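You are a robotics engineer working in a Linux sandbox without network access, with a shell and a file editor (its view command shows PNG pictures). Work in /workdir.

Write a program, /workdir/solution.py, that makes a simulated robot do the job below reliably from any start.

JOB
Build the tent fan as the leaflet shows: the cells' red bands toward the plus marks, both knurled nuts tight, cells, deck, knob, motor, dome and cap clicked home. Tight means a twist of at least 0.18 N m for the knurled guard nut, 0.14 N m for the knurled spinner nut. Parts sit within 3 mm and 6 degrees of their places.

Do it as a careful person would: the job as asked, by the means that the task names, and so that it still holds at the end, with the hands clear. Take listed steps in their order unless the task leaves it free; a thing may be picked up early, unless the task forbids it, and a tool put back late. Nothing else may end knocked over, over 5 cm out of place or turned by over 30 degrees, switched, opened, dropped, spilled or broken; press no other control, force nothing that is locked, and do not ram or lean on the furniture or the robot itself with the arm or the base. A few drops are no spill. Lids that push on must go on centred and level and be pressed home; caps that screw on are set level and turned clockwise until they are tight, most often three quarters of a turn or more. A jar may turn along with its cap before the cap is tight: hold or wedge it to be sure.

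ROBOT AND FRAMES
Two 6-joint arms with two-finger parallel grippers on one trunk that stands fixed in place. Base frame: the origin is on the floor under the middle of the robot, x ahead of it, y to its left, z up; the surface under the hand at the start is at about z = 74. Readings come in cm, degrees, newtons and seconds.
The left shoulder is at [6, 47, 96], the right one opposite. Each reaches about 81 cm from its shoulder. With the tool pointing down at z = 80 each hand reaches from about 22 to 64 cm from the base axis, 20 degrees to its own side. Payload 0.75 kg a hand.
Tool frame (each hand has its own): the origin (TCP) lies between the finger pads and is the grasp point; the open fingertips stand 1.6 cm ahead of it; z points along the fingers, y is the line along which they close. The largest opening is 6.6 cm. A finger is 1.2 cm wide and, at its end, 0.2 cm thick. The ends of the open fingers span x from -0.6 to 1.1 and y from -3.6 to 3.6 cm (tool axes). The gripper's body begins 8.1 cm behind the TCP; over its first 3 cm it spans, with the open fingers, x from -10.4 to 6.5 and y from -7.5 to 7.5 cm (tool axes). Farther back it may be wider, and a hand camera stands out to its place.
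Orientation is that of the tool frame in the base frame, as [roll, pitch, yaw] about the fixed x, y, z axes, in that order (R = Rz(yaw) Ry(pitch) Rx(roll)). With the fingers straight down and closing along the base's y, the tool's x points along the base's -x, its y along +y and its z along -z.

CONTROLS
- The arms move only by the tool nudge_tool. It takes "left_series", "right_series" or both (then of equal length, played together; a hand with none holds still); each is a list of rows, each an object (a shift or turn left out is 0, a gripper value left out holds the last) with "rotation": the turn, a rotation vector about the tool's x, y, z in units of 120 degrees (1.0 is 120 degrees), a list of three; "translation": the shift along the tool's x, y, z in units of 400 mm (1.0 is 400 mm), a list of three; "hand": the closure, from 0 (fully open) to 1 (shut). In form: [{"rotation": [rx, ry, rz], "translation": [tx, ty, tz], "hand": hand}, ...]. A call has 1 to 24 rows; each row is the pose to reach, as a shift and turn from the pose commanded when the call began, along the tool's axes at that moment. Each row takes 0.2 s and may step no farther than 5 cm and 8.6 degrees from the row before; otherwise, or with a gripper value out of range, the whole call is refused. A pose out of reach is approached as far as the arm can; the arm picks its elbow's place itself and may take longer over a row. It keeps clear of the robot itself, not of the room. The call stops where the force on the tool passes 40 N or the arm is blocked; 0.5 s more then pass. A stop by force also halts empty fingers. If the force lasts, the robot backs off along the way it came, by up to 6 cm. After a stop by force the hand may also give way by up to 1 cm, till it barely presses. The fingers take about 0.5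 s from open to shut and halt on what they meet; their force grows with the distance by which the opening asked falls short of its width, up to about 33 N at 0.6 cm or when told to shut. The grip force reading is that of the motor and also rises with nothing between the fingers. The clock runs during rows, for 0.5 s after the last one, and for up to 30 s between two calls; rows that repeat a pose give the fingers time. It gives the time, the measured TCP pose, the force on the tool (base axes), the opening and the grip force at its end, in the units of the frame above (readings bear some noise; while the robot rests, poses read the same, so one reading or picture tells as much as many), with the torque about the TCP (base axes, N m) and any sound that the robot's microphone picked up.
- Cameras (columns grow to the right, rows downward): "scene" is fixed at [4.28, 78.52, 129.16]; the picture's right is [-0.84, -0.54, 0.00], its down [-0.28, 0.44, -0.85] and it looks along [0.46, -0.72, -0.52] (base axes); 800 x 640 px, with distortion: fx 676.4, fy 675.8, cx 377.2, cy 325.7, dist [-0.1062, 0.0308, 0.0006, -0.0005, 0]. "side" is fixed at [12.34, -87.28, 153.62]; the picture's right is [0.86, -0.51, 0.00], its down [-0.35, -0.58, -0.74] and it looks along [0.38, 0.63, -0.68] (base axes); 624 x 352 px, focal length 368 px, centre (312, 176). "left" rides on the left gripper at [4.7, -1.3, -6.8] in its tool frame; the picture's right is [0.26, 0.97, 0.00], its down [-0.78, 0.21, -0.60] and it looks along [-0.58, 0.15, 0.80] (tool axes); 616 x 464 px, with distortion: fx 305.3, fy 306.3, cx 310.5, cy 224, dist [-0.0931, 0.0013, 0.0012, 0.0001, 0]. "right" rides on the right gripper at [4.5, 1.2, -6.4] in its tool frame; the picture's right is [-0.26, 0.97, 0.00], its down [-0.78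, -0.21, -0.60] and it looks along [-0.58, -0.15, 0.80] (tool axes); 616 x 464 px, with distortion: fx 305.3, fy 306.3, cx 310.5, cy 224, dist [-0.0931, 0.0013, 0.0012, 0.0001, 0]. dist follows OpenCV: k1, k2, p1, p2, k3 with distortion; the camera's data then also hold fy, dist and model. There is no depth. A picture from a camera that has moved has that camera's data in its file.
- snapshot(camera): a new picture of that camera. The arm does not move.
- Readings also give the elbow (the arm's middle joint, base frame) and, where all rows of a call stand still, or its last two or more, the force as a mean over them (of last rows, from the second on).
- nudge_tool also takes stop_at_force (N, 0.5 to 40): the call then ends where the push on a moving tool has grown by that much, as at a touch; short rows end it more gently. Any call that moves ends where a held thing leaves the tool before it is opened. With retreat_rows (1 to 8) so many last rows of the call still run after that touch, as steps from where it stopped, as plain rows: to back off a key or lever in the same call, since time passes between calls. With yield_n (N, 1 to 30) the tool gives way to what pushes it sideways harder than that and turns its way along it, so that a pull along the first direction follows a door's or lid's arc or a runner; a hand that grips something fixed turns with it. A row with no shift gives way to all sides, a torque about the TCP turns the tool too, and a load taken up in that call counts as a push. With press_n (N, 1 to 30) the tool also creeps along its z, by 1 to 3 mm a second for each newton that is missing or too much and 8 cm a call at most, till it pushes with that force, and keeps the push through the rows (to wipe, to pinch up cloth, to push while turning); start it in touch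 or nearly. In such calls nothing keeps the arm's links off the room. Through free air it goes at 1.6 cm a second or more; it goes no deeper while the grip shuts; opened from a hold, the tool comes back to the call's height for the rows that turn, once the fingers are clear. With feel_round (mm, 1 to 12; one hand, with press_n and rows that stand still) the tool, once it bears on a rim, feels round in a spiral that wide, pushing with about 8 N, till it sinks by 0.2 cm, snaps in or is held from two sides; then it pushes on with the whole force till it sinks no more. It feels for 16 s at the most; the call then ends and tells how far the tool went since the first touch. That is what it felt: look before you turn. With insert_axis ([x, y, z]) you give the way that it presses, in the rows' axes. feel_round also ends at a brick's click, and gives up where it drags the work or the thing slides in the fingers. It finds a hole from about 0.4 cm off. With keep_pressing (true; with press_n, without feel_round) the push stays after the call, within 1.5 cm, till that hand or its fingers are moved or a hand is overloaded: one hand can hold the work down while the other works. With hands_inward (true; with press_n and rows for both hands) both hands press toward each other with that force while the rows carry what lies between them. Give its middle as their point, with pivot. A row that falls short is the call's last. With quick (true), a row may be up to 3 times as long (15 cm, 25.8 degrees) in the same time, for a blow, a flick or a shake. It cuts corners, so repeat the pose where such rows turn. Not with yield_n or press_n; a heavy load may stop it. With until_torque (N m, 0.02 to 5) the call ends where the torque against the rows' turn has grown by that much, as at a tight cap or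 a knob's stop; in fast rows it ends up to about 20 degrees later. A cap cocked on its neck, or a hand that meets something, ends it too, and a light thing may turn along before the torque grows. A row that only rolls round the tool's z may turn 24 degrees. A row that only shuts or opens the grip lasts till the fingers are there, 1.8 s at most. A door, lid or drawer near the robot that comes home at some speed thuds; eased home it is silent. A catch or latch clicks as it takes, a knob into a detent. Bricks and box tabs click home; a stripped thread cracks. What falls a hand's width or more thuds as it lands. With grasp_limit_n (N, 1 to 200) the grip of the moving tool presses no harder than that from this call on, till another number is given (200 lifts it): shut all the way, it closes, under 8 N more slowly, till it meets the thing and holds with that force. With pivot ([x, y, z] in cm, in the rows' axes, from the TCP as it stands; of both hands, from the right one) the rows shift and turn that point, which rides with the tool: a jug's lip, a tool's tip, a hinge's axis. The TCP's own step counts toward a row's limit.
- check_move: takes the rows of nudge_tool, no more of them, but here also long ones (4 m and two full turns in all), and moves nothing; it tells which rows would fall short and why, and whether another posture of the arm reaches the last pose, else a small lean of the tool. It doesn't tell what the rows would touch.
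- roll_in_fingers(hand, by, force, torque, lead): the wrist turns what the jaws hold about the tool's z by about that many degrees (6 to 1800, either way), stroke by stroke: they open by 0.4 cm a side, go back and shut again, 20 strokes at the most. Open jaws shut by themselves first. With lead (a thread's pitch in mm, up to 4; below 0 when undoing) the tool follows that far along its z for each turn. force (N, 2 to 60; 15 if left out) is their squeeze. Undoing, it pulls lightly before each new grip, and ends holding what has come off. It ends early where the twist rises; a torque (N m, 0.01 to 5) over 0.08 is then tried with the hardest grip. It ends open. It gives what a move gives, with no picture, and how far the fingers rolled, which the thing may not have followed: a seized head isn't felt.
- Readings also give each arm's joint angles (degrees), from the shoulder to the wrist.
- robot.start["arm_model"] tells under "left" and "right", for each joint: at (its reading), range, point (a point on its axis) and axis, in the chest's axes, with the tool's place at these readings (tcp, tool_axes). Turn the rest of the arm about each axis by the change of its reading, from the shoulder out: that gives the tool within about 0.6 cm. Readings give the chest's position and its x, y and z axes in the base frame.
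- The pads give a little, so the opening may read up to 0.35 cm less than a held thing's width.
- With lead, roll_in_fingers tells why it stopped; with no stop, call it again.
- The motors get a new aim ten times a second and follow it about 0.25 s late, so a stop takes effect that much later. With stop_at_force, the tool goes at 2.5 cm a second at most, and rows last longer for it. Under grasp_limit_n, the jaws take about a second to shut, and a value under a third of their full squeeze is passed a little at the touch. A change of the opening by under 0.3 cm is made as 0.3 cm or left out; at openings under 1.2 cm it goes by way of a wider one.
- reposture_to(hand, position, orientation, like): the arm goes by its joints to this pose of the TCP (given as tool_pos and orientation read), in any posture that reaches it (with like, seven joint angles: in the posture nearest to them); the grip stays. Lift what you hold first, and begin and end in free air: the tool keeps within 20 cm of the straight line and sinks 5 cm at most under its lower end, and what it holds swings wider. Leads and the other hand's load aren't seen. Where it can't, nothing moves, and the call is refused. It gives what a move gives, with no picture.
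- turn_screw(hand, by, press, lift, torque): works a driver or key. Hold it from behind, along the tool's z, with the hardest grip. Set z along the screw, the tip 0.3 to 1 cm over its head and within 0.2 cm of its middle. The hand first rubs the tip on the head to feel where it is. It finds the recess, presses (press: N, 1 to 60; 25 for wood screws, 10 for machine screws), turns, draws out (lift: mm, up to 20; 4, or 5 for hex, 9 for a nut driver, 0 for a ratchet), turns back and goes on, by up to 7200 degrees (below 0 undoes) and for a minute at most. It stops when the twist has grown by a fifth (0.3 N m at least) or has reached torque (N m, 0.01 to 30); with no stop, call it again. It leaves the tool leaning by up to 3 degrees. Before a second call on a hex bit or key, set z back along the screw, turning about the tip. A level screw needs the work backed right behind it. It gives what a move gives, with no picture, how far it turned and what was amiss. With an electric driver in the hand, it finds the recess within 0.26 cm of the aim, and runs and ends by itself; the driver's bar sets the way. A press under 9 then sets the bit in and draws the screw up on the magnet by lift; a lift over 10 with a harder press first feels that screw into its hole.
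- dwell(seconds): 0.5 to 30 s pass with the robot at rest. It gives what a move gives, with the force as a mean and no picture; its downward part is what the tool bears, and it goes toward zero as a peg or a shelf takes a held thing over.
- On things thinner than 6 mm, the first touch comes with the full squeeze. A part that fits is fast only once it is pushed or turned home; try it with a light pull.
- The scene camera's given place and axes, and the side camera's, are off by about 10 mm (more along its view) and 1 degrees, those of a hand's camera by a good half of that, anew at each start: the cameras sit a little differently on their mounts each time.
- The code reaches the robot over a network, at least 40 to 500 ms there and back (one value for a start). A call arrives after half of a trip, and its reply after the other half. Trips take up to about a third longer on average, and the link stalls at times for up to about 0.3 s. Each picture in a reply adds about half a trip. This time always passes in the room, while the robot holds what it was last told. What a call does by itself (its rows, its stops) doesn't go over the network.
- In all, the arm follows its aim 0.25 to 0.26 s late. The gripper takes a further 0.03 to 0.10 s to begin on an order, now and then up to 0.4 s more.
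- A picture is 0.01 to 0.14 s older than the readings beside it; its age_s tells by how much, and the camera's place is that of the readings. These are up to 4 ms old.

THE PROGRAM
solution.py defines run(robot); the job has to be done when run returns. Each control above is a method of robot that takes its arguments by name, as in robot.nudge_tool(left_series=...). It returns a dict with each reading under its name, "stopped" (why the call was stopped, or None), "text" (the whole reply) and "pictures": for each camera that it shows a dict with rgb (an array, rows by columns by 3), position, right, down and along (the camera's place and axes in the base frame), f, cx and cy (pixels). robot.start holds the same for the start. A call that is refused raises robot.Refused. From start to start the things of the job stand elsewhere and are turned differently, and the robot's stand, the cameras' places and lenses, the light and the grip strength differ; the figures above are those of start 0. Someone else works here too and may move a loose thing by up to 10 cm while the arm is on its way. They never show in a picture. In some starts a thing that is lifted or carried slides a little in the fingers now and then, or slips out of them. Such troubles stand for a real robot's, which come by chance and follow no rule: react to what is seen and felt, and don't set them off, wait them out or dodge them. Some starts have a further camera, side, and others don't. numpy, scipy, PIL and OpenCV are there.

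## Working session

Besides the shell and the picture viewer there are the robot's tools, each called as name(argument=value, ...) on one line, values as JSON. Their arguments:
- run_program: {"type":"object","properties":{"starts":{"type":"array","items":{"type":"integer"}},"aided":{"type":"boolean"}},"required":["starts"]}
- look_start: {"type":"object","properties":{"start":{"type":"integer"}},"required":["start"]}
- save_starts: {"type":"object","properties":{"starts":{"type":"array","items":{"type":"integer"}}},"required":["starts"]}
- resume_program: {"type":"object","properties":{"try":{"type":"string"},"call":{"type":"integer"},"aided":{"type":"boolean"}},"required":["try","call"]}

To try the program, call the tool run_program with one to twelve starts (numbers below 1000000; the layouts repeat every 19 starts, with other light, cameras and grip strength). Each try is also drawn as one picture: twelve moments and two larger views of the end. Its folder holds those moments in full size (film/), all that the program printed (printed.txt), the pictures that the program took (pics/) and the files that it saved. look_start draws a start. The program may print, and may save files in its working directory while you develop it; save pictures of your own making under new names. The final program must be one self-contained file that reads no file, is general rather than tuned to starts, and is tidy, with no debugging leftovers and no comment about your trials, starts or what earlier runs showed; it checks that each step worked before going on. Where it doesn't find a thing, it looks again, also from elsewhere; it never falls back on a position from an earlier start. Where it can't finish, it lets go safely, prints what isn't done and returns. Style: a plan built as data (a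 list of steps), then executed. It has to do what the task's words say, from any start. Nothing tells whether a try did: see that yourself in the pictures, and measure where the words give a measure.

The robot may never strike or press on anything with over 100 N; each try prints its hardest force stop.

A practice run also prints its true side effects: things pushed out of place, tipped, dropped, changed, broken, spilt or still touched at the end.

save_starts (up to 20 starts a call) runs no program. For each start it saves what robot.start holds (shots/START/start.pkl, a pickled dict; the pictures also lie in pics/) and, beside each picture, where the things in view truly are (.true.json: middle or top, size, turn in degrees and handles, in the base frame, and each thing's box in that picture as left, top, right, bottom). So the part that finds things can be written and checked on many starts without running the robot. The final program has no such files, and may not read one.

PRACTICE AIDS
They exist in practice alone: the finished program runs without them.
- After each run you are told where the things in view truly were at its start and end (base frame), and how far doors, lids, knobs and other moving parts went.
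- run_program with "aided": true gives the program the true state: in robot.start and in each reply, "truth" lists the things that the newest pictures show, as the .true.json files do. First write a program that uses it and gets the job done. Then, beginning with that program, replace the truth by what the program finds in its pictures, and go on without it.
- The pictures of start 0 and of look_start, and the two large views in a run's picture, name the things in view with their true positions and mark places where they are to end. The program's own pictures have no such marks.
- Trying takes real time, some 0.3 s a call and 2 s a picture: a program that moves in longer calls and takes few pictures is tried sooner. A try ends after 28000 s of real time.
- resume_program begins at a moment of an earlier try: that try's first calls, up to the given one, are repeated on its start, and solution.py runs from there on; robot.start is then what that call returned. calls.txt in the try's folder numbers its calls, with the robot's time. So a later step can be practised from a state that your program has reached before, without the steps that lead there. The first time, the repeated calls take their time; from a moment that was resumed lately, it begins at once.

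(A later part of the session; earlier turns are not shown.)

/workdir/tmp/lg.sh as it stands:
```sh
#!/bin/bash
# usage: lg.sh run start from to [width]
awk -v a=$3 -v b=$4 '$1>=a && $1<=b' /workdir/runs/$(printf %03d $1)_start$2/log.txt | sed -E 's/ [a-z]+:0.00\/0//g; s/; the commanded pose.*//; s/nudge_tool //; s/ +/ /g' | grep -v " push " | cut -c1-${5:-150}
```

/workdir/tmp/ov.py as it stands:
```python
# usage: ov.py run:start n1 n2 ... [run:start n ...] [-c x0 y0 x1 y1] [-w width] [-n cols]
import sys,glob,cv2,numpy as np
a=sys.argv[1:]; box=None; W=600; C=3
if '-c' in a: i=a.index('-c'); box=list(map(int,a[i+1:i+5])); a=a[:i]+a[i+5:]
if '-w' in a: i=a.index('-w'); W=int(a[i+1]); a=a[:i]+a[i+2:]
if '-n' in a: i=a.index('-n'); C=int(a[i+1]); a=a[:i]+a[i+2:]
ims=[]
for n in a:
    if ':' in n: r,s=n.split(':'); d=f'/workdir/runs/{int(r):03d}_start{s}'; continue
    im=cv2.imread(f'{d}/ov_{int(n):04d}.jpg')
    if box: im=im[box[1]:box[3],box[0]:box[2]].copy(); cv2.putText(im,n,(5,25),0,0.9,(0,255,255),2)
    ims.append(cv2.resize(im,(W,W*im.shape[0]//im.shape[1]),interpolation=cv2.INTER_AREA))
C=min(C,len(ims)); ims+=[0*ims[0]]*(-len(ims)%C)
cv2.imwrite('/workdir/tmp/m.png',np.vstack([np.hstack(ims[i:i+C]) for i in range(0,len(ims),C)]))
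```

View /workdir/tmp/m.png

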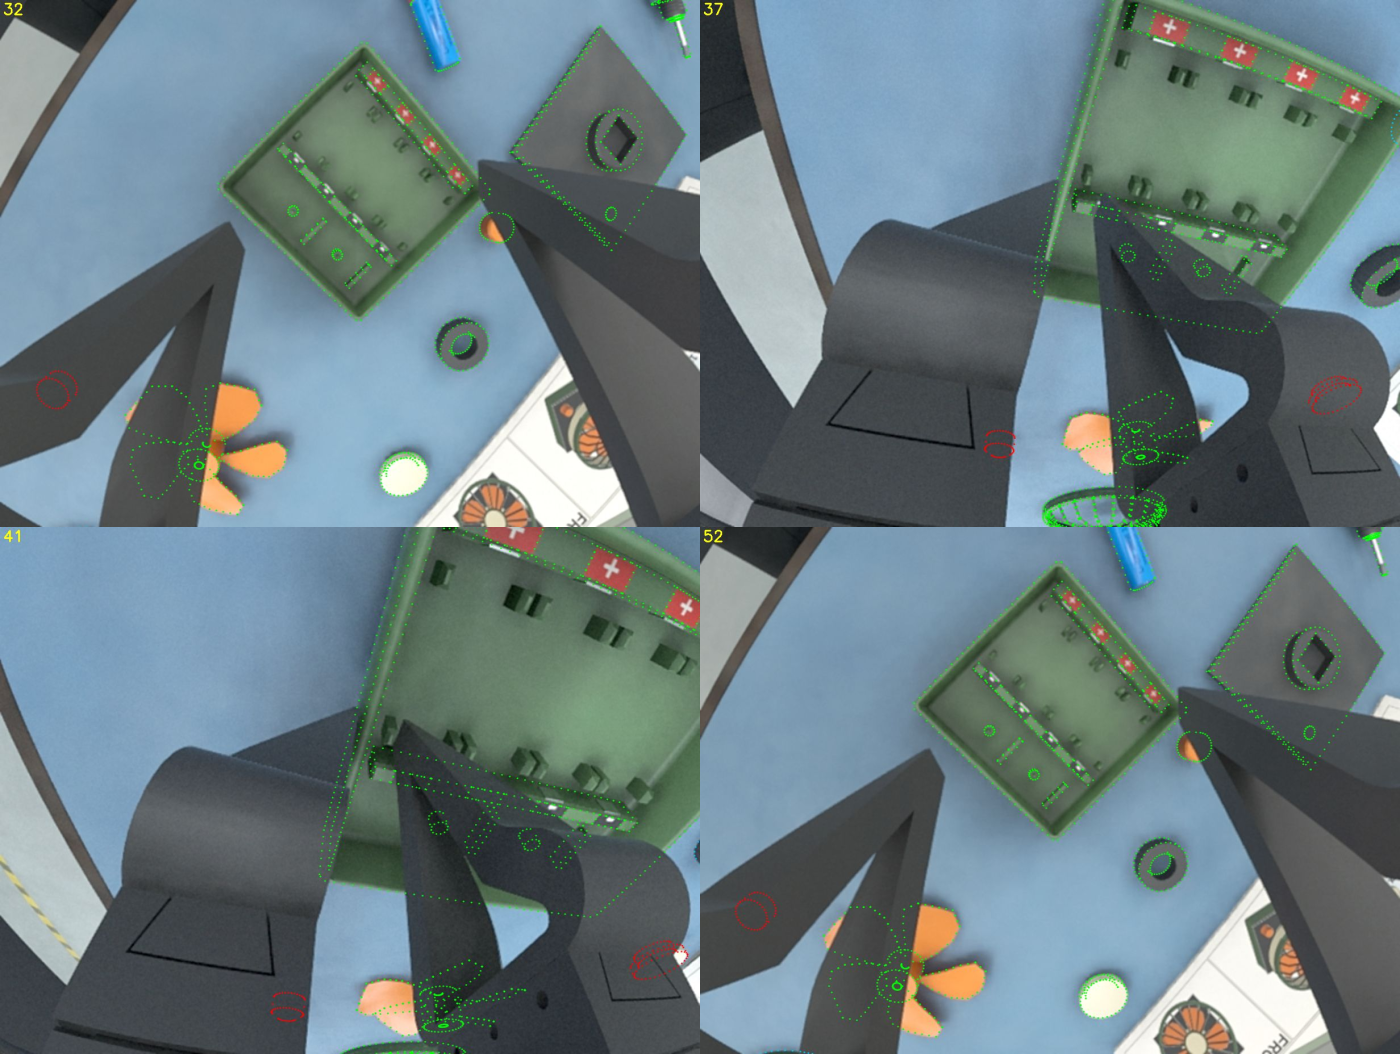

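```bash
cd /workdir && sed -n 40,48p runs/049_start50/calls.txt | cut -c1-400; awk '$1>=40 && $1<=47' runs/049_start50/detail.txt; awk '$1>=82 && $1<=86' runs/049_start50/detail.txt; ls runs/049_start50 | head -30; grep -h "pick base" runs/049*/log.txt runs/045*/log.txt
```

```text
40 101.1 s nudge_tool
41 101.3 s snapshot
42 102.7 s nudge_tool
43 103.5 s nudge_tool
44 105.0 s nudge_tool
45 106.0 s nudge_tool
46 107.7 s nudge_tool
47 109.2 s nudge_tool
48 110.2 s nudge_tool
40 101.1 l tips [35.89 -0.76 76.51] q [ 57.81  57.52  51.07   1.55  71.09 -41.1 ] F [-5.5, 8.5, 1.2] T [0.07, 0.16, 0.02] w 1.38
42 102.7 l tips [36.   -0.71 75.91] q [ 57.87  57.94  51.42   1.02  70.29 -40.87] F [-0.2, 1.5, 2.7] T [0.12, 0.02, -0.03] w 1.4
43 103.5 l tips [35.97 -0.72 75.75] q [ 57.85  57.94  51.74   1.17  69.82 -40.95] F [3.6, -1.6, 3.5] T [0.21, -0.02, -0.02] w 1.43
44 105.0 l tips [35.97 -0.72 75.73] q [ 57.83  57.89  51.89   1.24  69.64 -40.9 ] F [3.8, -2.8, 10.2] T [0.17, -0.12, 0.03] w 1.3
45 106.0 l tips [35.96 -0.72 75.74] q [ 57.81  57.92  51.8    1.32  69.76 -40.85] F [-2.5, 4.6, 0.8] T [-0.14, -0.16, 0.04] w 1.3
46 107.7 l tips [35.94 -0.73 75.74] q [ 57.81  57.98  51.68   1.4   69.88 -40.88] F [-0.1, 0.5, 0.8] T [0.05, -0.07, -0.02] w 1.89
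47 109.2 l tips [35.68 -0.79 80.19] q [ 58.    53.97  50.76   1.59  75.01 -40.82] F [0.5, -0.5, -4.1] T [-0.16, -0.05, 0.05] w 1.89
82 172.5 l tips [35.75 -1.12 76.4 ] q [ 58.06  57.15  52.05   1.93  69.45 -41.01] F [0.8, -1.1, 1.2] T [0.16, 0.08, -0.03] w 1.38
83 173.7 l tips [35.88 -0.54 75.58] q [ 57.92  58.31  51.39   1.14  70.45 -41.16] F [-3.2, 6.2, 0.8] T [-0.15, -0.04, 0.02] w 1.43
84 175.1 l tips [35.84 -0.46 75.51] q [ 57.93  58.51  51.12   1.09  70.86 -40.94] F [-5.3, 9.7, 3.4] T [-0.28, -0.23, 0.08] w 1.3
85 176.2 l tips [35.78 -0.28 75.6 ] q [ 57.92  58.5   50.98   0.98  71.58 -40.9 ] F [-3.0, 7.5, -0.3] T [-0.29, -0.08, -0.06] w 1.3
86 177.9 l tips [35.75 -0.28 75.61] q [ 57.9   58.42  51.09   1.13  71.54 -40.97] F [0.1, 0.5, 0.0] T [0.01, -0.02, 0.01] w 1.89
calls.txt
detail.txt
film
film.png
log.txt
ov_0003.jpg
ov_0005.jpg
ov_0007.jpg
ov_0009.jpg
ov_0012.jpg
ov_0014.jpg
ov_0016.jpg
ov_0018.jpg
ov_0021.jpg
ov_0023.jpg
ov_0025.jpg
ov_0027.jpg
ov_0029.jpg
ov_0032.jpg
ov_0037.jpg
ov_0039.jpg
ov_0041.jpg
ov_0052.jpg
ov_0057.jpg
ov_0059.jpg
ov_0061.jpg
ov_0072.jpg
ov_0077.jpg
ov_0079.jpg
ov_0081.jpg
  76 pick base left at [53.79  3.31 75.74] tilt 15 q [48. 61. 44.  1. 59.  9.]
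  20 pick base right at [51.41 -4.09 75.74] tilt 0 q [ 48.  61.  44.  -1.  77. -52.]
  46 pick base left at [48.31 -0.17 75.75] tilt 0 q [ 52.  61.  44.  -1.  75. -33.]
  45 pick base right at [53.99 -0.73 75.72] tilt 15 q [ 40.  59.  50.  17.  64. 109.]
  32 pick base left at [41.96 -1.63 75.74] tilt 0 q [ 58.  58.  52.   1.  70. -41.]
  52 pick base left at [41.95 -1.69 75.75] tilt 0 q [ 58.  58.  51.   1.  70. -41.]
  72 pick base left at [41.91 -1.68 75.75] tilt 0 q [ 58.  58.  51.   1.  70. -41.]
  92 pick base left at [41.62 -1.55 75.75] tilt 0 q [ 58.  57.  53.   1.  69. -42.]
 112 pick base left at [41.61 -1.58 75.75] tilt 0 q [ 58.  57.  53.   2.  69. -42.]
  20 pick base left at [54.55 -6.33 75.74] tilt 35 q [  54.   59.   57.  -36.   48. -105.]
  77 pick base left at [48.34  6.32 75.75] tilt 0 q [ 49.  59.  48.   3.  74. -13.]
  52 pick base left at [42.4  -5.05 75.75] tilt 0 q [52. 59. 48.  2. 74. 52.]
  20 pick base right at [ 45.85 -15.76  75.74] tilt 0 q [32. 39. 89.  1. 53. 39.]
  20 pick base right at [49.35 -9.44 75.74] tilt 0 q [36. 51. 65. -1. 64. 37.]
  20 pick base right at [ 54.12 -15.09  75.76] tilt 0 q [29. 48. 71. -2. 60. 32.]
  20 pick base right at [59.25 -9.15 75.73] tilt 15 q [ 38.  57.  55.   7.  55. -36.]
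  20 pick base left at [48.58 -5.65 75.74] tilt 15 q [ 52.  62.  44. -12.  63.  50.]
  21 pick base right at [57.96 -0.17 75.73] tilt 25 q [ 42.  57.  56. -15.  43.  27.]
  71 pick base left at [53.99  0.06 75.73] tilt 15 q [39. 60. 47. -1. 57. -5.]
  26 pick base right at [ 55.87 -10.68  75.74] tilt 0 q [33. 55. 56.  1. 68. 60.]
  20 pick base right at [ 48.62 -14.25  75.74] tilt 0 q [ 43.  43.  80.   0.  59. -32.]
  31 pick base right at [ 52.15 -18.4   75.81] tilt 0 q [ 36.  42.  81.   1.  58. -39.]
  46 pick base left at [48.17  0.39 75.73] tilt 0 q [ 52.  61.  46.  -1.  73. -34.]
  46 pick base right at [60.88 -8.11 75.71] tilt 25 q [ 45.  60.  50. -16.  48.  30.]
  71 pick base left at [40.19  6.01 75.73] tilt 0 q [43. 48. 71.  1. 59.  6.]
  64 pick base left at [53.13  4.45 75.73] tilt 0 q [ 44.  61.  45.   3.  77. -41.]
  20 pick base left at [54.61 -6.15 75.74] tilt 35 q [  54.   59.   57.  -36.   48. -105.]
  52 pick base left at [42.41 -5.03 75.74] tilt 0 q [52. 60. 47.  2. 74. 52.]
  23 pick base left at [51.18  3.91 75.74] tilt 0 q [40. 57. 53.  2. 69. 36.]
  20 pick base right at [ 52.6  -15.9   75.75] tilt 0 q [29. 48. 72. -2. 59. 32.]
  20 pick base right at [59.33 -8.98 75.73] tilt 15 q [ 38.  57.  54.   7.  56. -35.]
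```

```bash
cd /workdir && tmp/lg.sh 49 47 100 225 190
```

```text
 100 see r fin:0.74/210 cell*:0.80/150 base:0.78/288 dome:0.04/291 dome!9.5
 102 line_up False off [ 0.11 -0.12 1.48] tilt 0.5 F 2.4 w 1.73 open 0
 104 see r fin:0.75/204 cell*:0.82/149 base:0.81/353 dome:0.04/321 dome!9.5
 104 hover None off [-0.27 0.21 4.49] tilt 0.2 F -4.8 w 1.73 open 0
 106 see r fin:0.74/208 cell*:0.81/151 base:0.79/300 dome:0.04/298 dome!9.5
 108 see r fin:0.74/209 cell*:0.80/152 base:0.78/289 dome:0.04/298 dome!9.5
 110 line_up True off [-0.02 -0.02 1.47] tilt 0.4 F 1.9 w 1.73 open 0
 116 descend 1.77 z 79.07 F 6.2
 116 sink True off [-0.1 -0.3 0.3] tilt 0.8 F 6.2 w 1.73 open 0
 121 ## heard: snap
 121 press None off [-0.11 -0.55 -0.29] tilt 1.1 F 15.9 w 1.73 open 0
 125 see r fin:0.73/242 base:0.75/354 dome:0.04/269 cell:0.78/118 dome!9.5
 125 settle cell [-0. -0.02 0.08] tilt 1.3
 125 ===== 4 fit cell 4 349 s
 125 locate cell
 128 see r fin:0.83/222 cell:0.85/69 cell:0.90/14 cell:0.84/62 
 128 pick cell right at [31.65 -5.26 74.92] tilt 0 q [ 59. 43. 82. 2. 53. -14.]
 132 see r fin:0.88/215 
 134 see r fin:0.86/220 
 136 see r fin:0.85/220 
 138 land short -0.10 F 1.4
 139 shut 25 w 1.73
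 141 see r fin:0.83/188 cell*:0.83/137 
 145 see r fin:0.79/184 cell*:0.83/144 base:0.86/216 dome:0.12/38 prop:0.52/24 cell:0.74/128 dome!9.5
 145 hover None off [-0.21 -0.66 3.95] tilt 1.0 F -4.2 w 1.73 open 0
 147 see r fin:0.78/187 cell*:0.79/146 base:0.83/243 dome:0.06/33 prop:0.50/26 cell:0.82/113 dome!9.5
 149 see r fin:0.79/185 cell*:0.81/161 base:0.84/237 cell:0.82/116 
 151 line_up True off [-0.02 0.03 1.57] tilt 0.5 F 1.6 w 1.73 open 0
 159 descend 1.87 z 77.15 F 6.2
 159 sink True off [ 0.29 0.11 -0.2 ] tilt 0.9 F 6.2 w 1.73 open 0
 161 ## heard: snap
 161 press None off [ 0.27 0.08 -0.42] tilt 1.1 F 11.7 w 1.73 open 0
 165 see r fin:0.74/214 base:0.47/227 dome:0.14/40 prop:0.60/17 cell:0.72/114 cell:0.78/110 dome!8.0
 165 TROUBLE fit cell 4 the cell does not sit in its place
 165 recover 
 168 locate base
 171 see r fin:0.86/231 base:0.62/351 cell:0.74/62 
 173 see r fin:0.83/229 base:0.77/219 cell:0.89/25 
 173 locate cell
 175 see r fin:0.81/221 base:0.66/271 cell:0.78/34 cell:0.83/59 
 175 locate dome
 177 see r fin:0.90/228 base:0.53/201 dome:0.90/352 cell:0.77/58 
 177 pick dome right at [ 55.41 -57.51 76.11] tilt 0 q [-12. 42. 78. 2. 58. -1.]
 181 see r fin:0.89/228 base:0.55/128 
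 183 see r fin:0.88/227 
 185 see r fin:0.87/227 
 187 land short -0.04 F 1.8
 188 shut 200 w 4.69
 190 see r fin:0.87/188 dome*:0.87/276 
 190 put dome at [ 58. -44. 74.] w 4.69
 192 see r fin:0.87/185 dome*:0.91/299 
 198 locate cell
 201 see r fin:0.84/222 base:0.85/389 cell:0.54/57 cell:0.79/53 
 201 pick cell right at [ 41.14 -63.69 75.9 ] tilt 12 q [-20. 30. 107. -13. 47. 31.]
 204 see r fin:0.79/218 base:0.81/353 cell:0.80/123 
 206 see r fin:0.80/217 base:0.82/256 cell:0.76/132 
 208 see r fin:0.79/219 base:0.78/237 cell:0.73/77 
 210 land short -0.09 F 1.1
 211 shut 25 w 1.73
 213 see r fin:0.61/186 cell*:0.66/142 base:0.44/240 cell:0.59/134 
 215 see r fin:0.51/185 cell*:0.59/123 base:0.37/279 cell:0.43/132 base!2.8 cell!1.8
 215 peek 
 217 see r fin:0.50/186 cell*:0.64/145 base:0.07/303 cell:0.02/129 base!7.6
 219 see r fin:0.55/189 cell*:0.62/149 base:0.09/249 cell:0.06/25 base!7.8
 221 see r fin:0.61/190 cell*:0.65/146 base:0.07/198 dome:0.18/99 cell:0.24/15 base!15.0
 221 TROUBLE fit cell 4 the base does not show
 221 recover 
 224 put cell at [ 42. -18. 74.9] w 1.73
```

```bash
cd /workdir && tmp/lg.sh 49 52 337 410 190
```

```text
 337 see l fin:0.75/347 base:0.82/303 boar:0.31/248 cell:0.83/140 cell:0.81/142 cell:0.83/45 cell:0.82/116 board!4.0
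 337 ===== 8 fit the deck 601 s
 337 locate deck
 340 see l fin:0.88/301 deck:0.93/267 
 340 pick deck left at [47.71 25.01 74.86] tilt 0 q [26. 40. 88. 3. 53. 4.]
 343 see l fin:0.90/305 
 345 see l fin:0.93/305 
 347 see l fin:0.93/306 
 349 land short -0.13 F 4.1
 350 shut 200 w 4.45
 352 see l fin:0.90/287 deck*:0.85/409 
 355 see l fin:0.88/284 deck*:0.81/407 
 355 peek 
 357 see l fin:0.89/285 deck*:0.77/400 base:0.87/156 cell:0.85/32 cell:0.85/36 cell:0.85/26 cell:0.87/29 
 359 see l fin:0.88/280 deck*:0.78/406 base:0.90/89 boar:0.82/52 cell:0.85/33 
 360 hover None off [0.22 0.11 5.28] tilt 0.7 F -2.1 w 4.45 open 0
 362 see l fin:0.88/285 deck*:0.84/413 
 364 see l fin:0.88/287 deck*:0.86/410 
 366 line_up True off [0.06 0.07 1.91] tilt 0.5 F 1.1 w 4.45 open 0
 375 descend 2.21 z 79.12 F 10.7
 375 sink True off [ 0.27 -0.01 0.08] tilt 0.7 F 10.7 w 4.45 open 0
 379 ## heard: snap
 379 press None off [ 0.24 0.04 -0.07] tilt 0.6 F 22.1 w 4.45 open 0
 383 see l fin:0.88/303 deck:0.90/329 boar:0.69/22 
 383 TROUBLE fit the deck the deck does not sit in its place
 383 recover 
 386 locate base
 389 see l fin:0.88/298 
 391 see l fin:0.85/297 deck:0.60/179 
 393 see l fin:0.80/307 
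 396 see l fin:0.89/299 deck:0.58/231 
 398 see l fin:0.83/307 
 400 see l fin:0.84/305 
 402 see l fin:0.90/306 deck:0.47/78 
 404 see l fin:0.71/307 boar:0.71/8 
 408 see r fin:0.91/284 
 410 see r fin:0.79/286 
```

```bash
cd /workdir && tmp/lg.sh 49 47 0 99 190; ./py tmp/ov.py 49:47 125 149 165 171 177 213 -w 600 -n 3
```

```text
 0 ===== 0 find the parts 0 s
 3 see l fin:0.79/321 deck:0.93/203 bowl:0.87/194 prop:0.85/188 moto:0.81/62 cell:0.90/57 cell:0.89/56 cell:0.90/39 
 5 see l fin:0.89/301 deck:0.93/194 bowl:0.90/233 moto:0.83/60 cell:0.87/66 cell:0.88/62 base:0.84/262 
 7 see l fin:0.89/299 bowl:0.92/525 boar:0.82/105 slee:0.88/98 
 9 see l fin:0.85/287 deck:0.93/43 bowl:0.90/264 boar:0.87/121 slee:0.92/81 
 12 see r fin:0.88/244 deck:0.00/105 base:0.92/88 prop:0.88/237 cell:0.88/59 cell:0.86/53 cell:0.92/37 cell:0.87/51 spin:0.92/21 knob:0.93/15 
 14 see r fin:0.82/223 base:0.79/261 prop:0.89/214 moto:0.82/65 cell:0.90/59 cell:0.88/54 knob:0.93/20 nut:0.90/56 
 16 see r fin:0.91/230 nut:0.90/45 spin:0.94/19 knob:0.93/19 dome:0.88/232 cap:0.87/28 
 18 see r fin:0.89/223 dome:0.88/91 prop:0.88/118 nut:0.89/39 cap:0.94/29 spin:0.91/27 knob:0.92/16 
 18 ===== 1 choose where to build 169 s
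 18 ===== 2 bring the base there 169 s
 18 locate base
 20 see r fin:0.88/229 base:0.84/443 
 20 locate cap
 22 see r fin:0.89/223 cap:0.94/46 
 22 pick cap right at [ 43.04 -49.27 74.7 ] tilt 0 q [ -4. 27. 115. 2. 37. -7.]
 25 see r fin:0.83/230 dome:0.09/343 dome!7.7
 27 see r fin:0.87/226 dome:0.09/309 dome!7.7
 29 see r fin:0.87/230 dome:0.07/303 dome!7.7
 31 land short -0.10 F 2.7
 32 shut 25 w 4.05
 34 see r fin:0.84/202 cap*:0.82/136 dome:0.07/272 dome!7.7
 34 put cap at [ 44. -36. 74.] w 4.05
 36 see r fin:0.91/202 cap*:0.85/144 dome:0.12/63 dome!7.7
 42 locate base
 45 see r fin:0.89/226 base:0.84/419 
 45 pick base right at [53.99 -0.73 75.72] tilt 15 q [ 40. 59. 50. 17. 64. 109.]
 48 see r fin:0.88/192 base:0.86/382 
 50 see r fin:0.87/195 base:0.83/317 
 52 see r fin:0.86/198 base:0.81/254 
 54 land short 0.19 F 1.3
 55 shut 200 w 0.24
 57 see r fin:0.83/144 base*:0.83/277 
 57 put base at [ 42. -58. 74.] w 0.24
 61 see r fin:0.82/149 base*:0.74/260 dome:0.11/21 dome!7.7
 67 locate base
 70 see r fin:0.87/222 base:0.84/441 dome:0.11/118 dome!9.5
 70 ===== 3 fit cell 1 260 s
 70 locate cell
 72 see r fin:0.89/226 dome:0.01/52 cell:0.87/33 cell:0.87/66 cell:0.82/71 dome!9.4
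 72 pick cell right at [ 39.83 -14.97 74.9 ] tilt 0 q [ 44. 40. 90. 2. 49. -54.]
 75 see r fin:0.90/219 
 77 see r fin:0.89/219 
 79 see r fin:0.86/219 
 81 land short -0.01 F 0.5
 82 shut 25 w 1.73
 84 see r fin:0.87/188 cell*:0.87/153 
 88 see r fin:0.75/206 cell*:0.83/148 base:0.80/344 dome:0.03/311 dome!9.5
 88 hover None off [-0.55 -0.03 4.06] tilt 1.5 F -0.3 w 1.73 open 0
 90 see r fin:0.74/206 cell*:0.82/151 base:0.76/294 dome:0.04/295 dome!9.5
 92 see r fin:0.74/206 cell*:0.80/149 base:0.79/288 dome:0.04/291 dome!9.5
 94 line_up False off [ 0.08 -0.11 1.47] tilt 0.3 F 1.4 w 1.73 open 0
 96 see r fin:0.75/206 cell*:0.82/148 base:0.81/351 dome:0.04/317 dome!9.5
 96 hover None off [-0.04 -0.05 4.59] tilt 0.3 F -4.5 w 1.73 open 0
 98 see r fin:0.74/208 cell*:0.80/150 base:0.77/295 dome:0.04/296 dome!9.5
```

View /workdir/tmp/m.png

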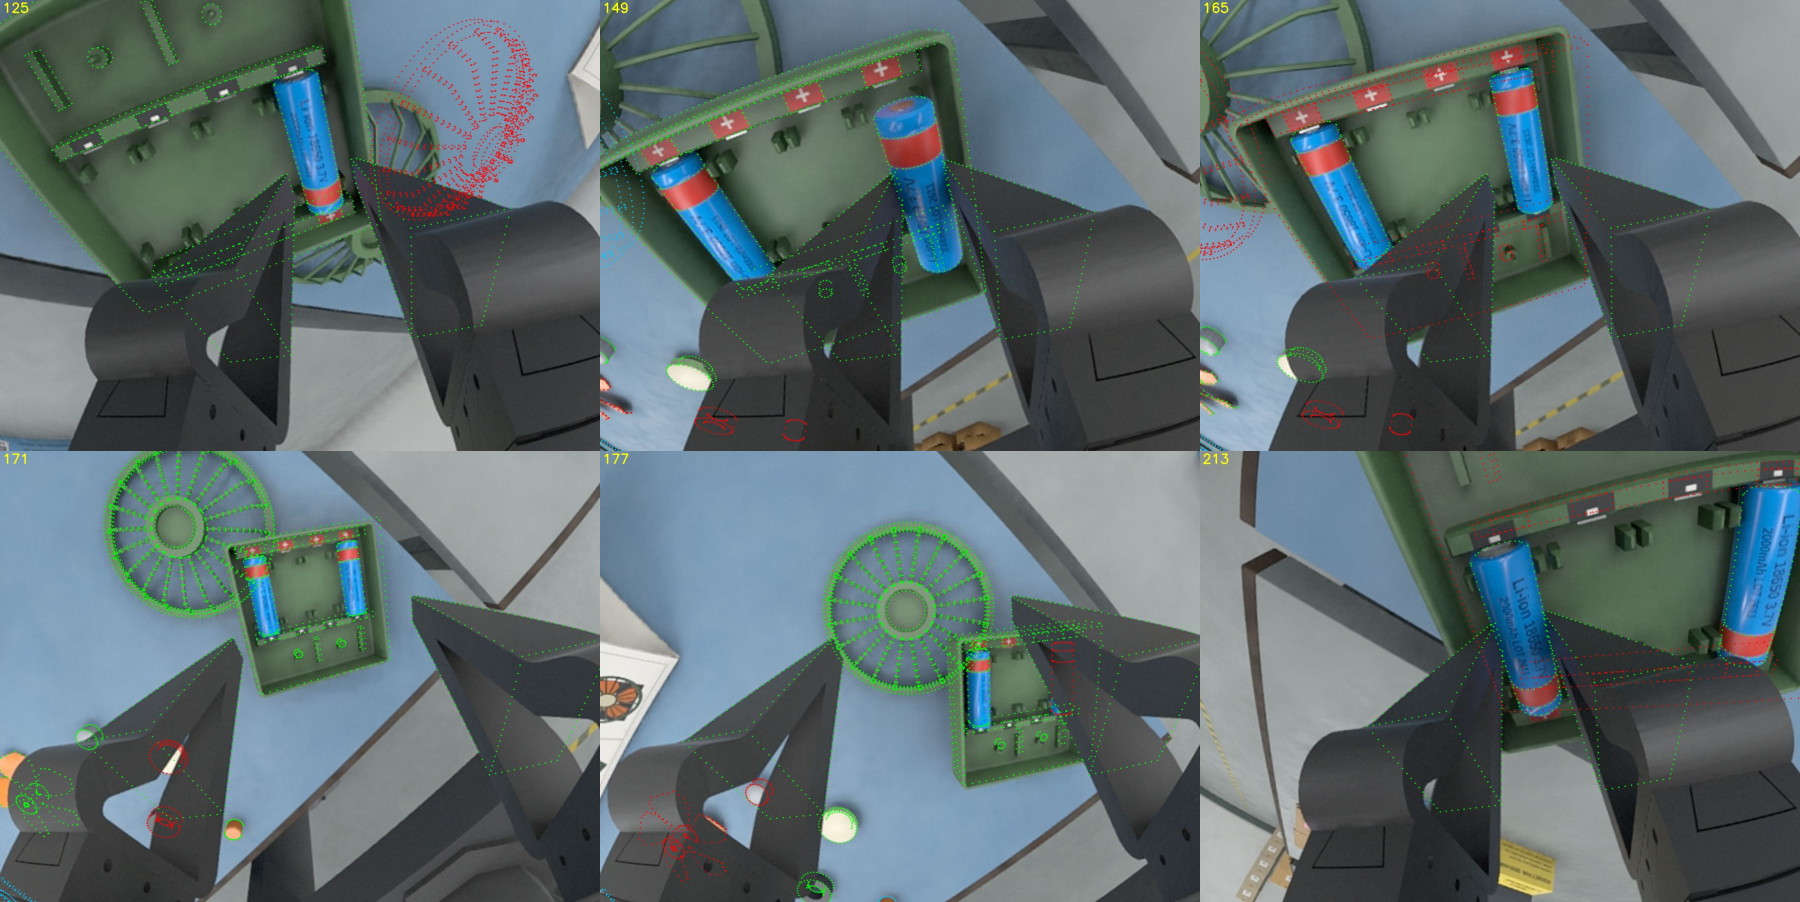

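```bash
cd /workdir && for d in runs/045_start* runs/049_start*; do echo "$d: $(grep -o -E '^ *[0-9]+ .*[a-z]+![0-9.]+' $d/log.txt | awk '{n=$1; for(i=2;i<=NF;i++) if ($i ~ /!/) {split($i,a,"!"); if(!(a[1] in s) && a[2]>2.0){s[a[1]]=1; printf "%s@%s ", $i, n}}}')"; done; echo; cat src/h_search.py
```

```text
runs/045_start19: board!6.2@234 cell!3.0@258 knob!8.6@956 
runs/045_start23: motor!2.5@533 board!5.8@793 knob!8.2@793 cell!2.8@799 dome!2.7@1192 
runs/045_start24: cell!2.8@280 
runs/045_start26: base!5.9@25 board!4.1@751 cell!2.3@751 knob!4.7@751 
runs/045_start27: cell!2.6@308 
runs/045_start29: cell!2.5@294 board!10.2@366 knob!3.5@866 
runs/045_start30: cell!2.6@239 board!2.6@971 knob!2.7@971 
runs/045_start32: cell!2.8@293 board!2.2@797 knob!3.1@797 
runs/045_start34: cell!2.9@224 board!3.1@757 knob!4.1@757 bowl!2.8@1191 propeller!3.3@1191 motor!2.5@1191 nut!2.5@1191 spinner!4.1@1191 
runs/045_start35: cell!2.4@237 board!5.4@847 knob!7.2@847 
runs/045_start39: 
runs/045_start40: nut!6.7@778 board!3.7@836 cell!2.3@836 knob!5.2@836 
runs/049_start41: cell!2.5@444 
runs/049_start44: knob!24.0@14 board!9.9@272 
runs/049_start46: cell!2.7@464 
runs/049_start47: dome!7.7@25 base!2.8@215 nut!18.3@227 cap!14.8@238 propeller!11.9@459 spinner!6.1@459 
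runs/049_start50: 
runs/049_start51: cell!2.4@263 
runs/049_start52: board!4.0@337 cell!2.7@458 
runs/049_start53: spinner!94.8@7 cell!2.9@224 
runs/049_start55: cell!2.9@644 
runs/049_start56: cell!2.2@406 bowl!6.1@952 motor!6.1@952 nut!6.2@952 board!2.3@956 
runs/049_start58: bowl!2.1@5 cell!2.3@5 deck!2.1@5 board!2.4@705 propeller!2.2@829 base!2.2@1123 sleeve!2.1@1123 knob!2.3@1123 motor!2.1@1123 nut!2.2@1123 spinner!2.2@1123 
runs/049_start59: board!2.1@976 cell!2.8@1035 knob!2.7@1101 base!6.2@1103 sleeve!6.5@1103 bowl!6.4@1103 deck!6.6@1103 motor!6.5@1103 nut!6.5@1103 



# ---------------------------------------------------------------- searching a picture for parts

GRID = 0.3
HIDDEN = 9.0


def pattern_of(bodies):
    """Sample points of what shows of these bodies from above, by paint; the table rings them."""
    reach = max(norm(carry(frame, shape.points)[:, :2], axis=1).max() for shape, frame in bodies) + 1.0
    axis = np.arange(-reach, reach, 0.15)
    ground = np.stack([*np.meshgrid(axis, axis), np.zeros((len(axis),) * 2)], 2).reshape(-1, 3)
    eye = pose(200 * Z, DOWN)
    rays = carry(inv(eye), ground) / 200
    depth, paint, _, owner = cast(rays, [(shape, inv(eye) @ frame) for shape, frame in bodies])
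    points = carry(eye, rays * np.minimum(depth, 200)[:, None])
    away = 0.15 * cv2.distanceTransform((owner < 0).reshape(len(axis), -1).astype(np.uint8), cv2.DIST_L2, 3).ravel()
    points[owner < 0, 2], paint[paint == PAINT["finger"]] = points[:, 2].max(), PAINT["black"]
    groups = {index: points[(paint == index) & ((owner >= 0) | (np.abs(away - 0.7) < 0.2))] for index in set(paint)}
    return {index: np.random.default_rng(0).permutation(group)[:int(min(2 * len(group) ** 0.5, 40))]
            for index, group in groups.items() if len(group) > 12}


def likeness(tones, paint, rivals=()):
    """The chance that colours are those of this paint and none of its rivals'."""
    odds = {index: np.exp(-0.5 * tone_misfit(tones, index)) / LEEWAY[index].prod() ** 0.5 for index in {paint, *rivals}}
    return np.where(tones[..., 0] < HIDDEN, odds[paint] / (sum(odds.values()) + 1.5), 0.3).astype(np.float32)


class Ground:
    """A picture laid out over the table, without what some bodies hide."""

    def __init__(self, picture, camera, hiding):
        self.picture, self.back, self.layers = picture, inv(camera), {}
        reach = 1.3 * (camera[2, 3] - TABLE)
        self.cells = np.stack(np.meshgrid(*(np.arange(at - reach, at + reach, GRID) for at in camera[:2, 3])), 2)
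        coarse = np.mgrid[2:picture.size[1]:4, 2:picture.size[0]:4][::-1].transpose(1, 2, 0)
        hidden = (cast(picture.rays(coarse), hiding)[3] >= 0).reshape(coarse.shape[:2]).astype(np.uint8)
        self.tones = picture.tones(cv2.GaussianBlur(picture.rgb, (0, 0), 0.7)).astype(np.float32)
        self.tones[cv2.resize(cv2.dilate(hidden, np.ones((3, 3))), picture.size) > 0] = HIDDEN

    def tones_at(self, points):
        seen = carry(self.back, points)
        pixels = np.where(seen[..., 2:] > 0.55 * norm(seen, axis=-1, keepdims=True), self.picture.project(seen), -9)
        return cv2.remap(self.tones, pixels.astype(np.float32), None, cv2.INTER_NEAREST, borderValue=(HIDDEN,) * 3)

    def layer(self, height):
        if height not in self.layers:
            self.layers[height] = self.tones_at(np.insert(self.cells, 2, TABLE + height, 2))
        return self.layers[height]

    def in_the_open(self, pattern, frame):
        """Whether nearly all of a pattern is in sight there, and mostly with the table round it."""
        table = PAINT["table"]
        ring = carry(frame, [pattern[table], pattern[table] * (1, 1, 0)])
        inner = carry(frame, [np.concatenate([points for paint, points in pattern.items() if paint != table])])
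        return ((self.tones_at(inner)[..., 0] < HIDDEN).mean() > 0.8
                and likeness(self.tones_at(ring), table, pattern).max(0).mean() > 0.5)

    def candidates(self, pattern, yaws, count):
        """The likeliest poses of a pattern on the table, each with its score."""
        pad, maps, (rows, columns) = int(12 / GRID), {}, self.cells.shape[:2]
        heights = {paint: np.round(points[:, 2] * 2) / 2 for paint, points in pattern.items()}
        for paint in pattern:
            for height in set(heights[paint]):
                levels = (height, 0.0) if paint == PAINT["table"] else (height,)
                chance = np.max([likeness(self.layer(level), paint, pattern) for level in levels], 0)
                maps[paint, height] = np.pad(cv2.dilate(chance, np.ones((2, 2))), pad)
        scores, total = np.ones((len(yaws), rows, columns), np.float32), sum(map(len, pattern.values()))
        for score, yaw in zip(scores, yaws):
            for paint, points in pattern.items():
                cells = np.round(carry(turn(Z, yaw), points)[:, :2] / GRID + 0.5).astype(int) + pad
                hits = sum(maps[paint, height][y:y + rows, x:x + columns] for (x, y), height in zip(cells, heights[paint]))
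                score *= (hits / len(points) + 0.02) ** (len(points) / total)
        found = []
        for _ in range(count):
            yaw, row, column = np.unravel_index(scores.argmax(), scores.shape)
            found.append((pose((*self.cells[row, column], TABLE), yaw=yaws[yaw]), scores[yaw, row, column]))
            alike = np.abs(wrap(yaws - yaws[yaw])) < 50
            scores[alike, max(row - 7, 0):row + 8, max(column - 7, 0):column + 8] = 0
        return [(frame, score) for frame, score in found if self.in_the_open(pattern, frame)]


class Table:
    """Where things can be put down, and the leaflet or wall that leans back behind that."""

    CELLS = np.stack([*np.meshgrid(np.arange(110.0), np.arange(-90.0, 90)), np.full((180, 110), TABLE)], 2)

    def __init__(self, grounds):
        tones = np.array([ground.tones_at(self.CELLS) for ground in grounds])
        blue = (likeness(tones, PAINT["table"], [PAINT["grey"], PAINT["black"]]) > 0.6).any(0)
        white = (likeness(tones, PAINT["white"], [PAINT["table"]]) > 0.6).any(0) & ~blue
        blue, white = (cv2.morphologyEx(mask.astype(np.uint8), cv2.MORPH_OPEN, np.ones((size, size)))
                       for mask, size in ((blue, 3), (white, 2)))
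        _, patches, sizes, _ = cv2.connectedComponentsWithStats(blue)
        top = np.isin(patches, 1 + np.flatnonzero(sizes[1:, cv2.CC_STAT_AREA] > 150)).astype(np.uint8)
        top = cv2.fillConvexPoly(top, cv2.convexHull(cv2.findNonZero(top)), 1)
        white[:, :60] = 0
        white &= cv2.erode(cv2.dilate(top, np.ones((1, 9))), np.ones((7, 1)))
        feet = np.array([self.CELLS[row, white[row].argmax()] for row in np.flatnonzero(white.any(1))]).reshape(-1, 3)
        self.wall = np.concatenate([feet + (0.55 * height, 0, height) for height in range(24)])
        top[np.maximum.accumulate(cv2.dilate(white, np.ones((5, 3))), axis=1) > 0] = 0
        self.inset = cv2.distanceTransform(top, cv2.DIST_L2, 5)

    def room(self, place):
        """How far a place is from the top's edge and the leaflet."""
        return self.inset[round(place[1]) + 90, round(place[0])] - 1
```

```bash
cd /workdir && tmp/lg.sh 49 52 274 337 190;  ./py tmp/ov.py 49:52 337 357 359 383 389 391 -w 600 -n 3
```

```text
 274 see l fin:0.69/353 base:0.79/240 cell:0.78/85 cell:0.70/110 cell:0.81/90 cell:0.81/142 
 274 settle cell [0.03 0.01 0.02] tilt 1.2
 274 ===== 7 fit the speed board 517 s
 274 locate board
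 277 see r fin:0.89/284 boar:0.93/108 
 277 pick board right at [ 35.92 -15.54 75.6 ] tilt 0 q [46. 36. 97. 2. 44. 8.]
 280 see r fin:0.82/249 
 282 see r fin:0.84/250 
 284 see r fin:0.85/252 
 286 land short -0.06 F 2.0
 287 shut 25 w 1.3
 289 see r fin:0.82/201 boar*:0.80/322 
 289 put board at [36. 2. 74.] w 1.3
 292 see r fin:0.86/204 boar*:0.81/318 
 298 locate board
 303 see l fin:0.90/304 boar:0.88/118 
 303 pick board left at [36.22 2.09 75.6 ] tilt 0 q [ 55. 51. 68. 3. 63. -17.]
 306 see l fin:0.87/357 
 308 see l fin:0.87/357 
 310 see l fin:0.88/358 
 312 land short -0.17 F 1.1
 313 shut 25 w 1.3
 315 see l fin:0.84/320 boar*:0.74/272 
 318 see l fin:0.76/317 boar*:0.66/285 base:0.86/293 cell:0.82/141 cell:0.80/151 cell:0.78/14 cell:0.80/97 
 320 see l fin:0.77/314 boar*:0.71/288 base:0.86/252 cell:0.82/138 cell:0.82/132 cell:0.83/61 cell:0.81/126 
 320 hover None off [0.61 0.08 4.13] tilt 0.2 F 1.4 w 1.3 open 0
 322 see l fin:0.76/315 boar*:0.67/278 base:0.85/267 cell:0.81/150 cell:0.80/165 cell:0.76/29 cell:0.80/113 
 324 see l fin:0.74/317 boar*:0.69/286 base:0.85/235 cell:0.85/158 cell:0.82/156 cell:0.74/15 cell:0.83/109 
 326 line_up True off [-0.04 -0.03 1.03] tilt 0.5 F 1.8 w 1.3 open 0
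 332 descend 1.33 z 76.91 F 18.5
 332 sink True off [ 0.04 -0.04 0.03] tilt 0.7 F 18.5 w 1.3 open 0
 333 press None off [ 0.06 -0.04 0.02] tilt 0.9 F 18.5 w 1.3 open 0
 337 see l fin:0.75/347 base:0.82/303 boar:0.31/248 cell:0.83/140 cell:0.81/142 cell:0.83/45 cell:0.82/116 board!4.0
 337 ===== 8 fit the deck 601 s
 337 locate deck
```

View /workdir/tmp/m.png

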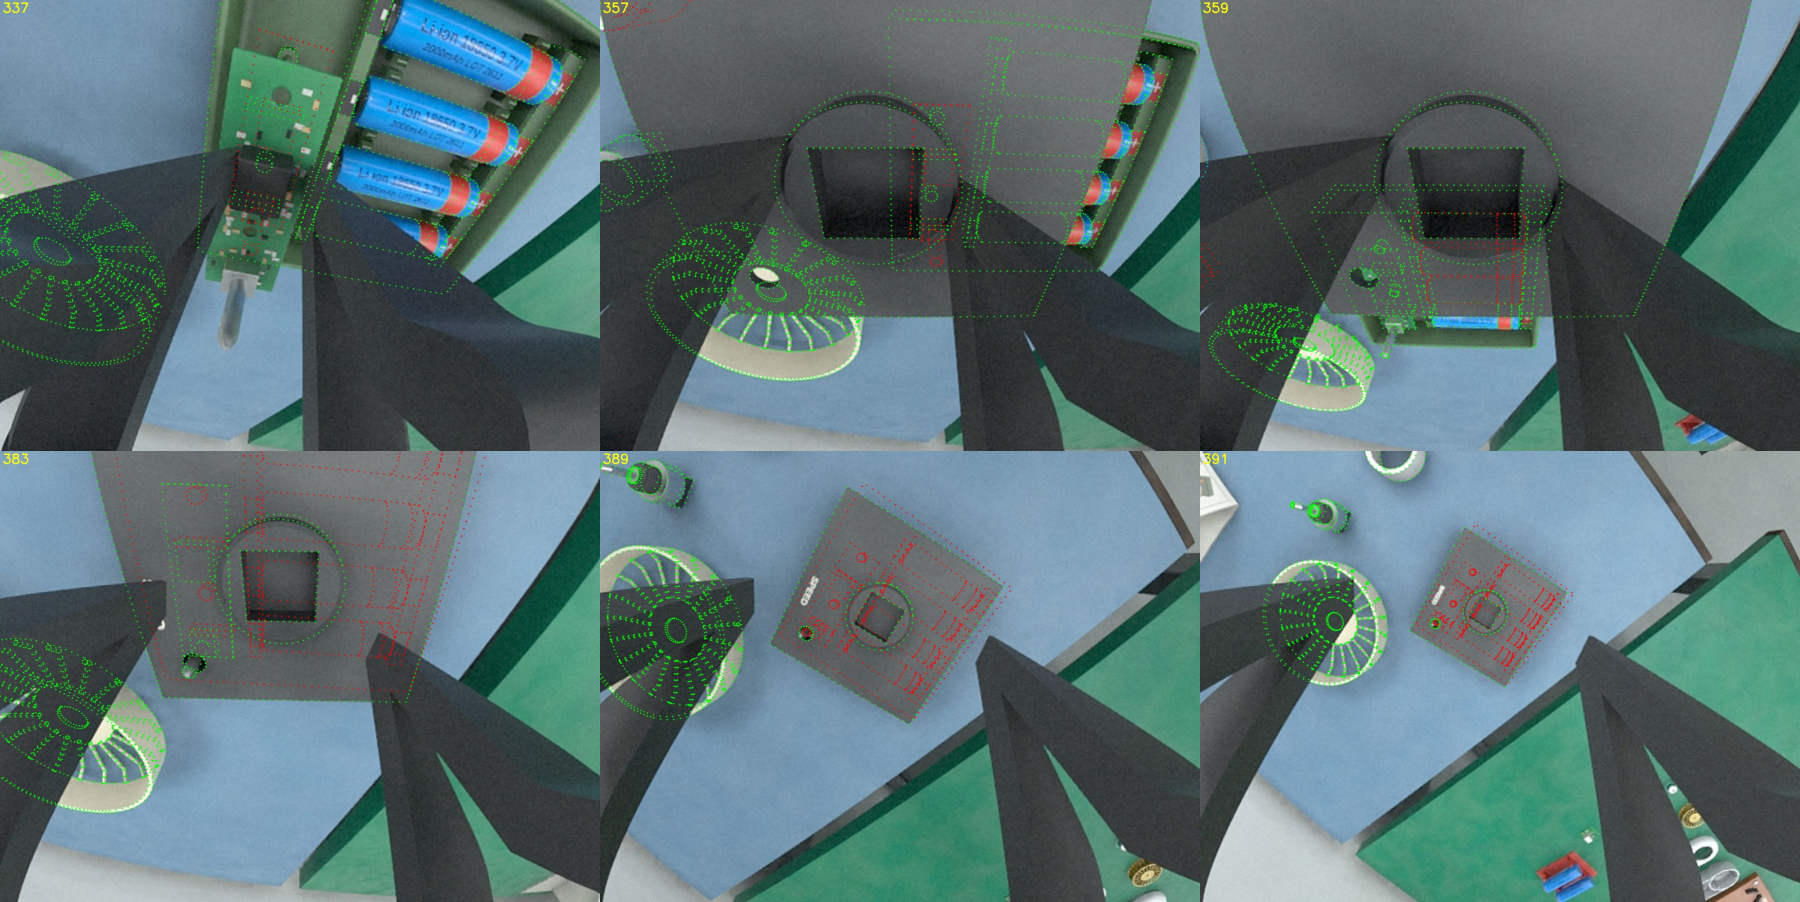

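```bash
cd /workdir && awk '$1>=330 && $1<=340' runs/049_start52/detail.txt; tmp/lg.sh 49 44 255 300 170; ./py tmp/ov.py 49:52 324 337 -w 800 -n 2 -c 300 0 1000 800
```

```text
330 580.1 l tips [47.26 53.89 75.39] q [-10.55  32.1  103.24   2.71  45.53   6.05] F [-2.8, -0.1, 5.5] T [-0.09, 0.22, 0.02] w 1.3
331 581.3 l tips [47.28 53.9  75.36] q [-10.56  32.17 103.18   2.71  45.52   6.04] F [-4.0, -1.2, 12.1] T [-0.14, 0.47, -0.01] w 1.3
332 582.5 l tips [47.34 53.92 75.35] q [-10.56  32.16 103.22   2.68  45.29   5.96] F [-6.6, -1.2, 18.5] T [-0.24, 0.45, -0.05] w 1.3
333 583.8 l tips [47.36 53.93 75.34] q [-10.56  32.1  103.38   2.66  45.01   5.97] F [-1.2, 0.3, 18.5] T [-0.22, 0.62, -0.04] w 1.3
334 585.2 l tips [47.38 53.93 75.35] q [-10.55  32.11 103.32   2.66  45.05   5.97] F [-1.4, 0.1, 12.1] T [-0.19, 0.23, -0.02] w 1.3
335 586.4 l tips [47.37 54.13 75.37] q [-10.77  32.09 103.33   2.5   44.97   5.97] F [-1.4, -0.1, 4.6] T [-0.08, 0.09, 0.07] w 1.92
336 588.0 l tips [47.48 54.24 79.34] q [-10.74  27.08 102.57   2.11  50.45   6.32] F [0.3, 0.0, -3.8] T [0.0, -0.17, 0.04] w 1.9
338 590.4 l tips [47.52 54.19 79.42] q [-10.73  27.11 102.29   2.26  50.89   6.15] F [-0.8, 0.4, -4.5] T [0.11, -0.16, -0.03] w 6.58
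339 593.2 l tips [46.01 26.57 90.42] q [14.56 25.08 85.54 27.15 77.3  39.12] F [0.4, 0.9, -3.9] T [0.04, -0.21, 0.04] w 6.58
 259 ## heard: snap
 261 descend 1.86 z 76.71 F 20.8
 261 sink True off [-0.01 -0.12 0.04] tilt 0.1 F 20.8 w 1.74 open 0
 262 press None off [-0.01 -0.12 0.03] tilt 0.1 F 17.3 w 1.74 open 0
 266 see r fin:0.77/293 base:0.88/272 cell:0.75/127 cell:0.73/127 cell:0.75/121 cell:0.74/152 
 266 settle cell [-0.01 0.03 0.11] tilt 0.6
 266 ===== 7 fit the speed board 467 s
 266 locate board
 269 see r fin:0.91/283 boar:0.91/128 
 269 pick board right at [ 36.18 -19.87 75.6 ] tilt 0 q [ 44. 32. 105. -1. 45. -63.]
 272 see r fin:0.88/295 boar:0.03/219 board!9.9
 272 TROUBLE fit the speed board the board is not where it was
 272 recover 
 275 locate base
 278 see r fin:0.90/278 base:0.88/380 boar:0.03/105 cell:0.83/39 cell:0.74/64 cell:0.78/62 cell:0.79/64 board!9.9
 278 locate board
 280 see r fin:0.78/283 boar:0.03/132 board!9.9
 282 see r fin:0.74/282 boar:0.91/92 
 282 pick board right at [ 28.19 -24.23 75.6 ] tilt 0 q [ 47. 22. 125. -1. 34. -35.]
 285 see r fin:0.86/299 
 287 see r fin:0.87/297 
 289 see r fin:0.88/294 
 291 land short 0.02 F 2.2
 292 shut 25 w 1.3
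 294 see r fin:0.85/248 boar*:0.77/233 
 298 see r fin:0.76/247 boar*:0.81/244 base:0.81/271 cell:0.78/140 cell:0.77/103 cell:0.76/36 cell:0.78/126 
 298 hover None off [0.18 0.24 3.64] tilt 0.6 F -4.2 w 1.3 open 0
 300 see r fin:0.73/247 boar*:0.81/240 base:0.83/303 cell:0.78/150 cell:0.80/102 cell:0.69/25 cell:0.77/136 
```

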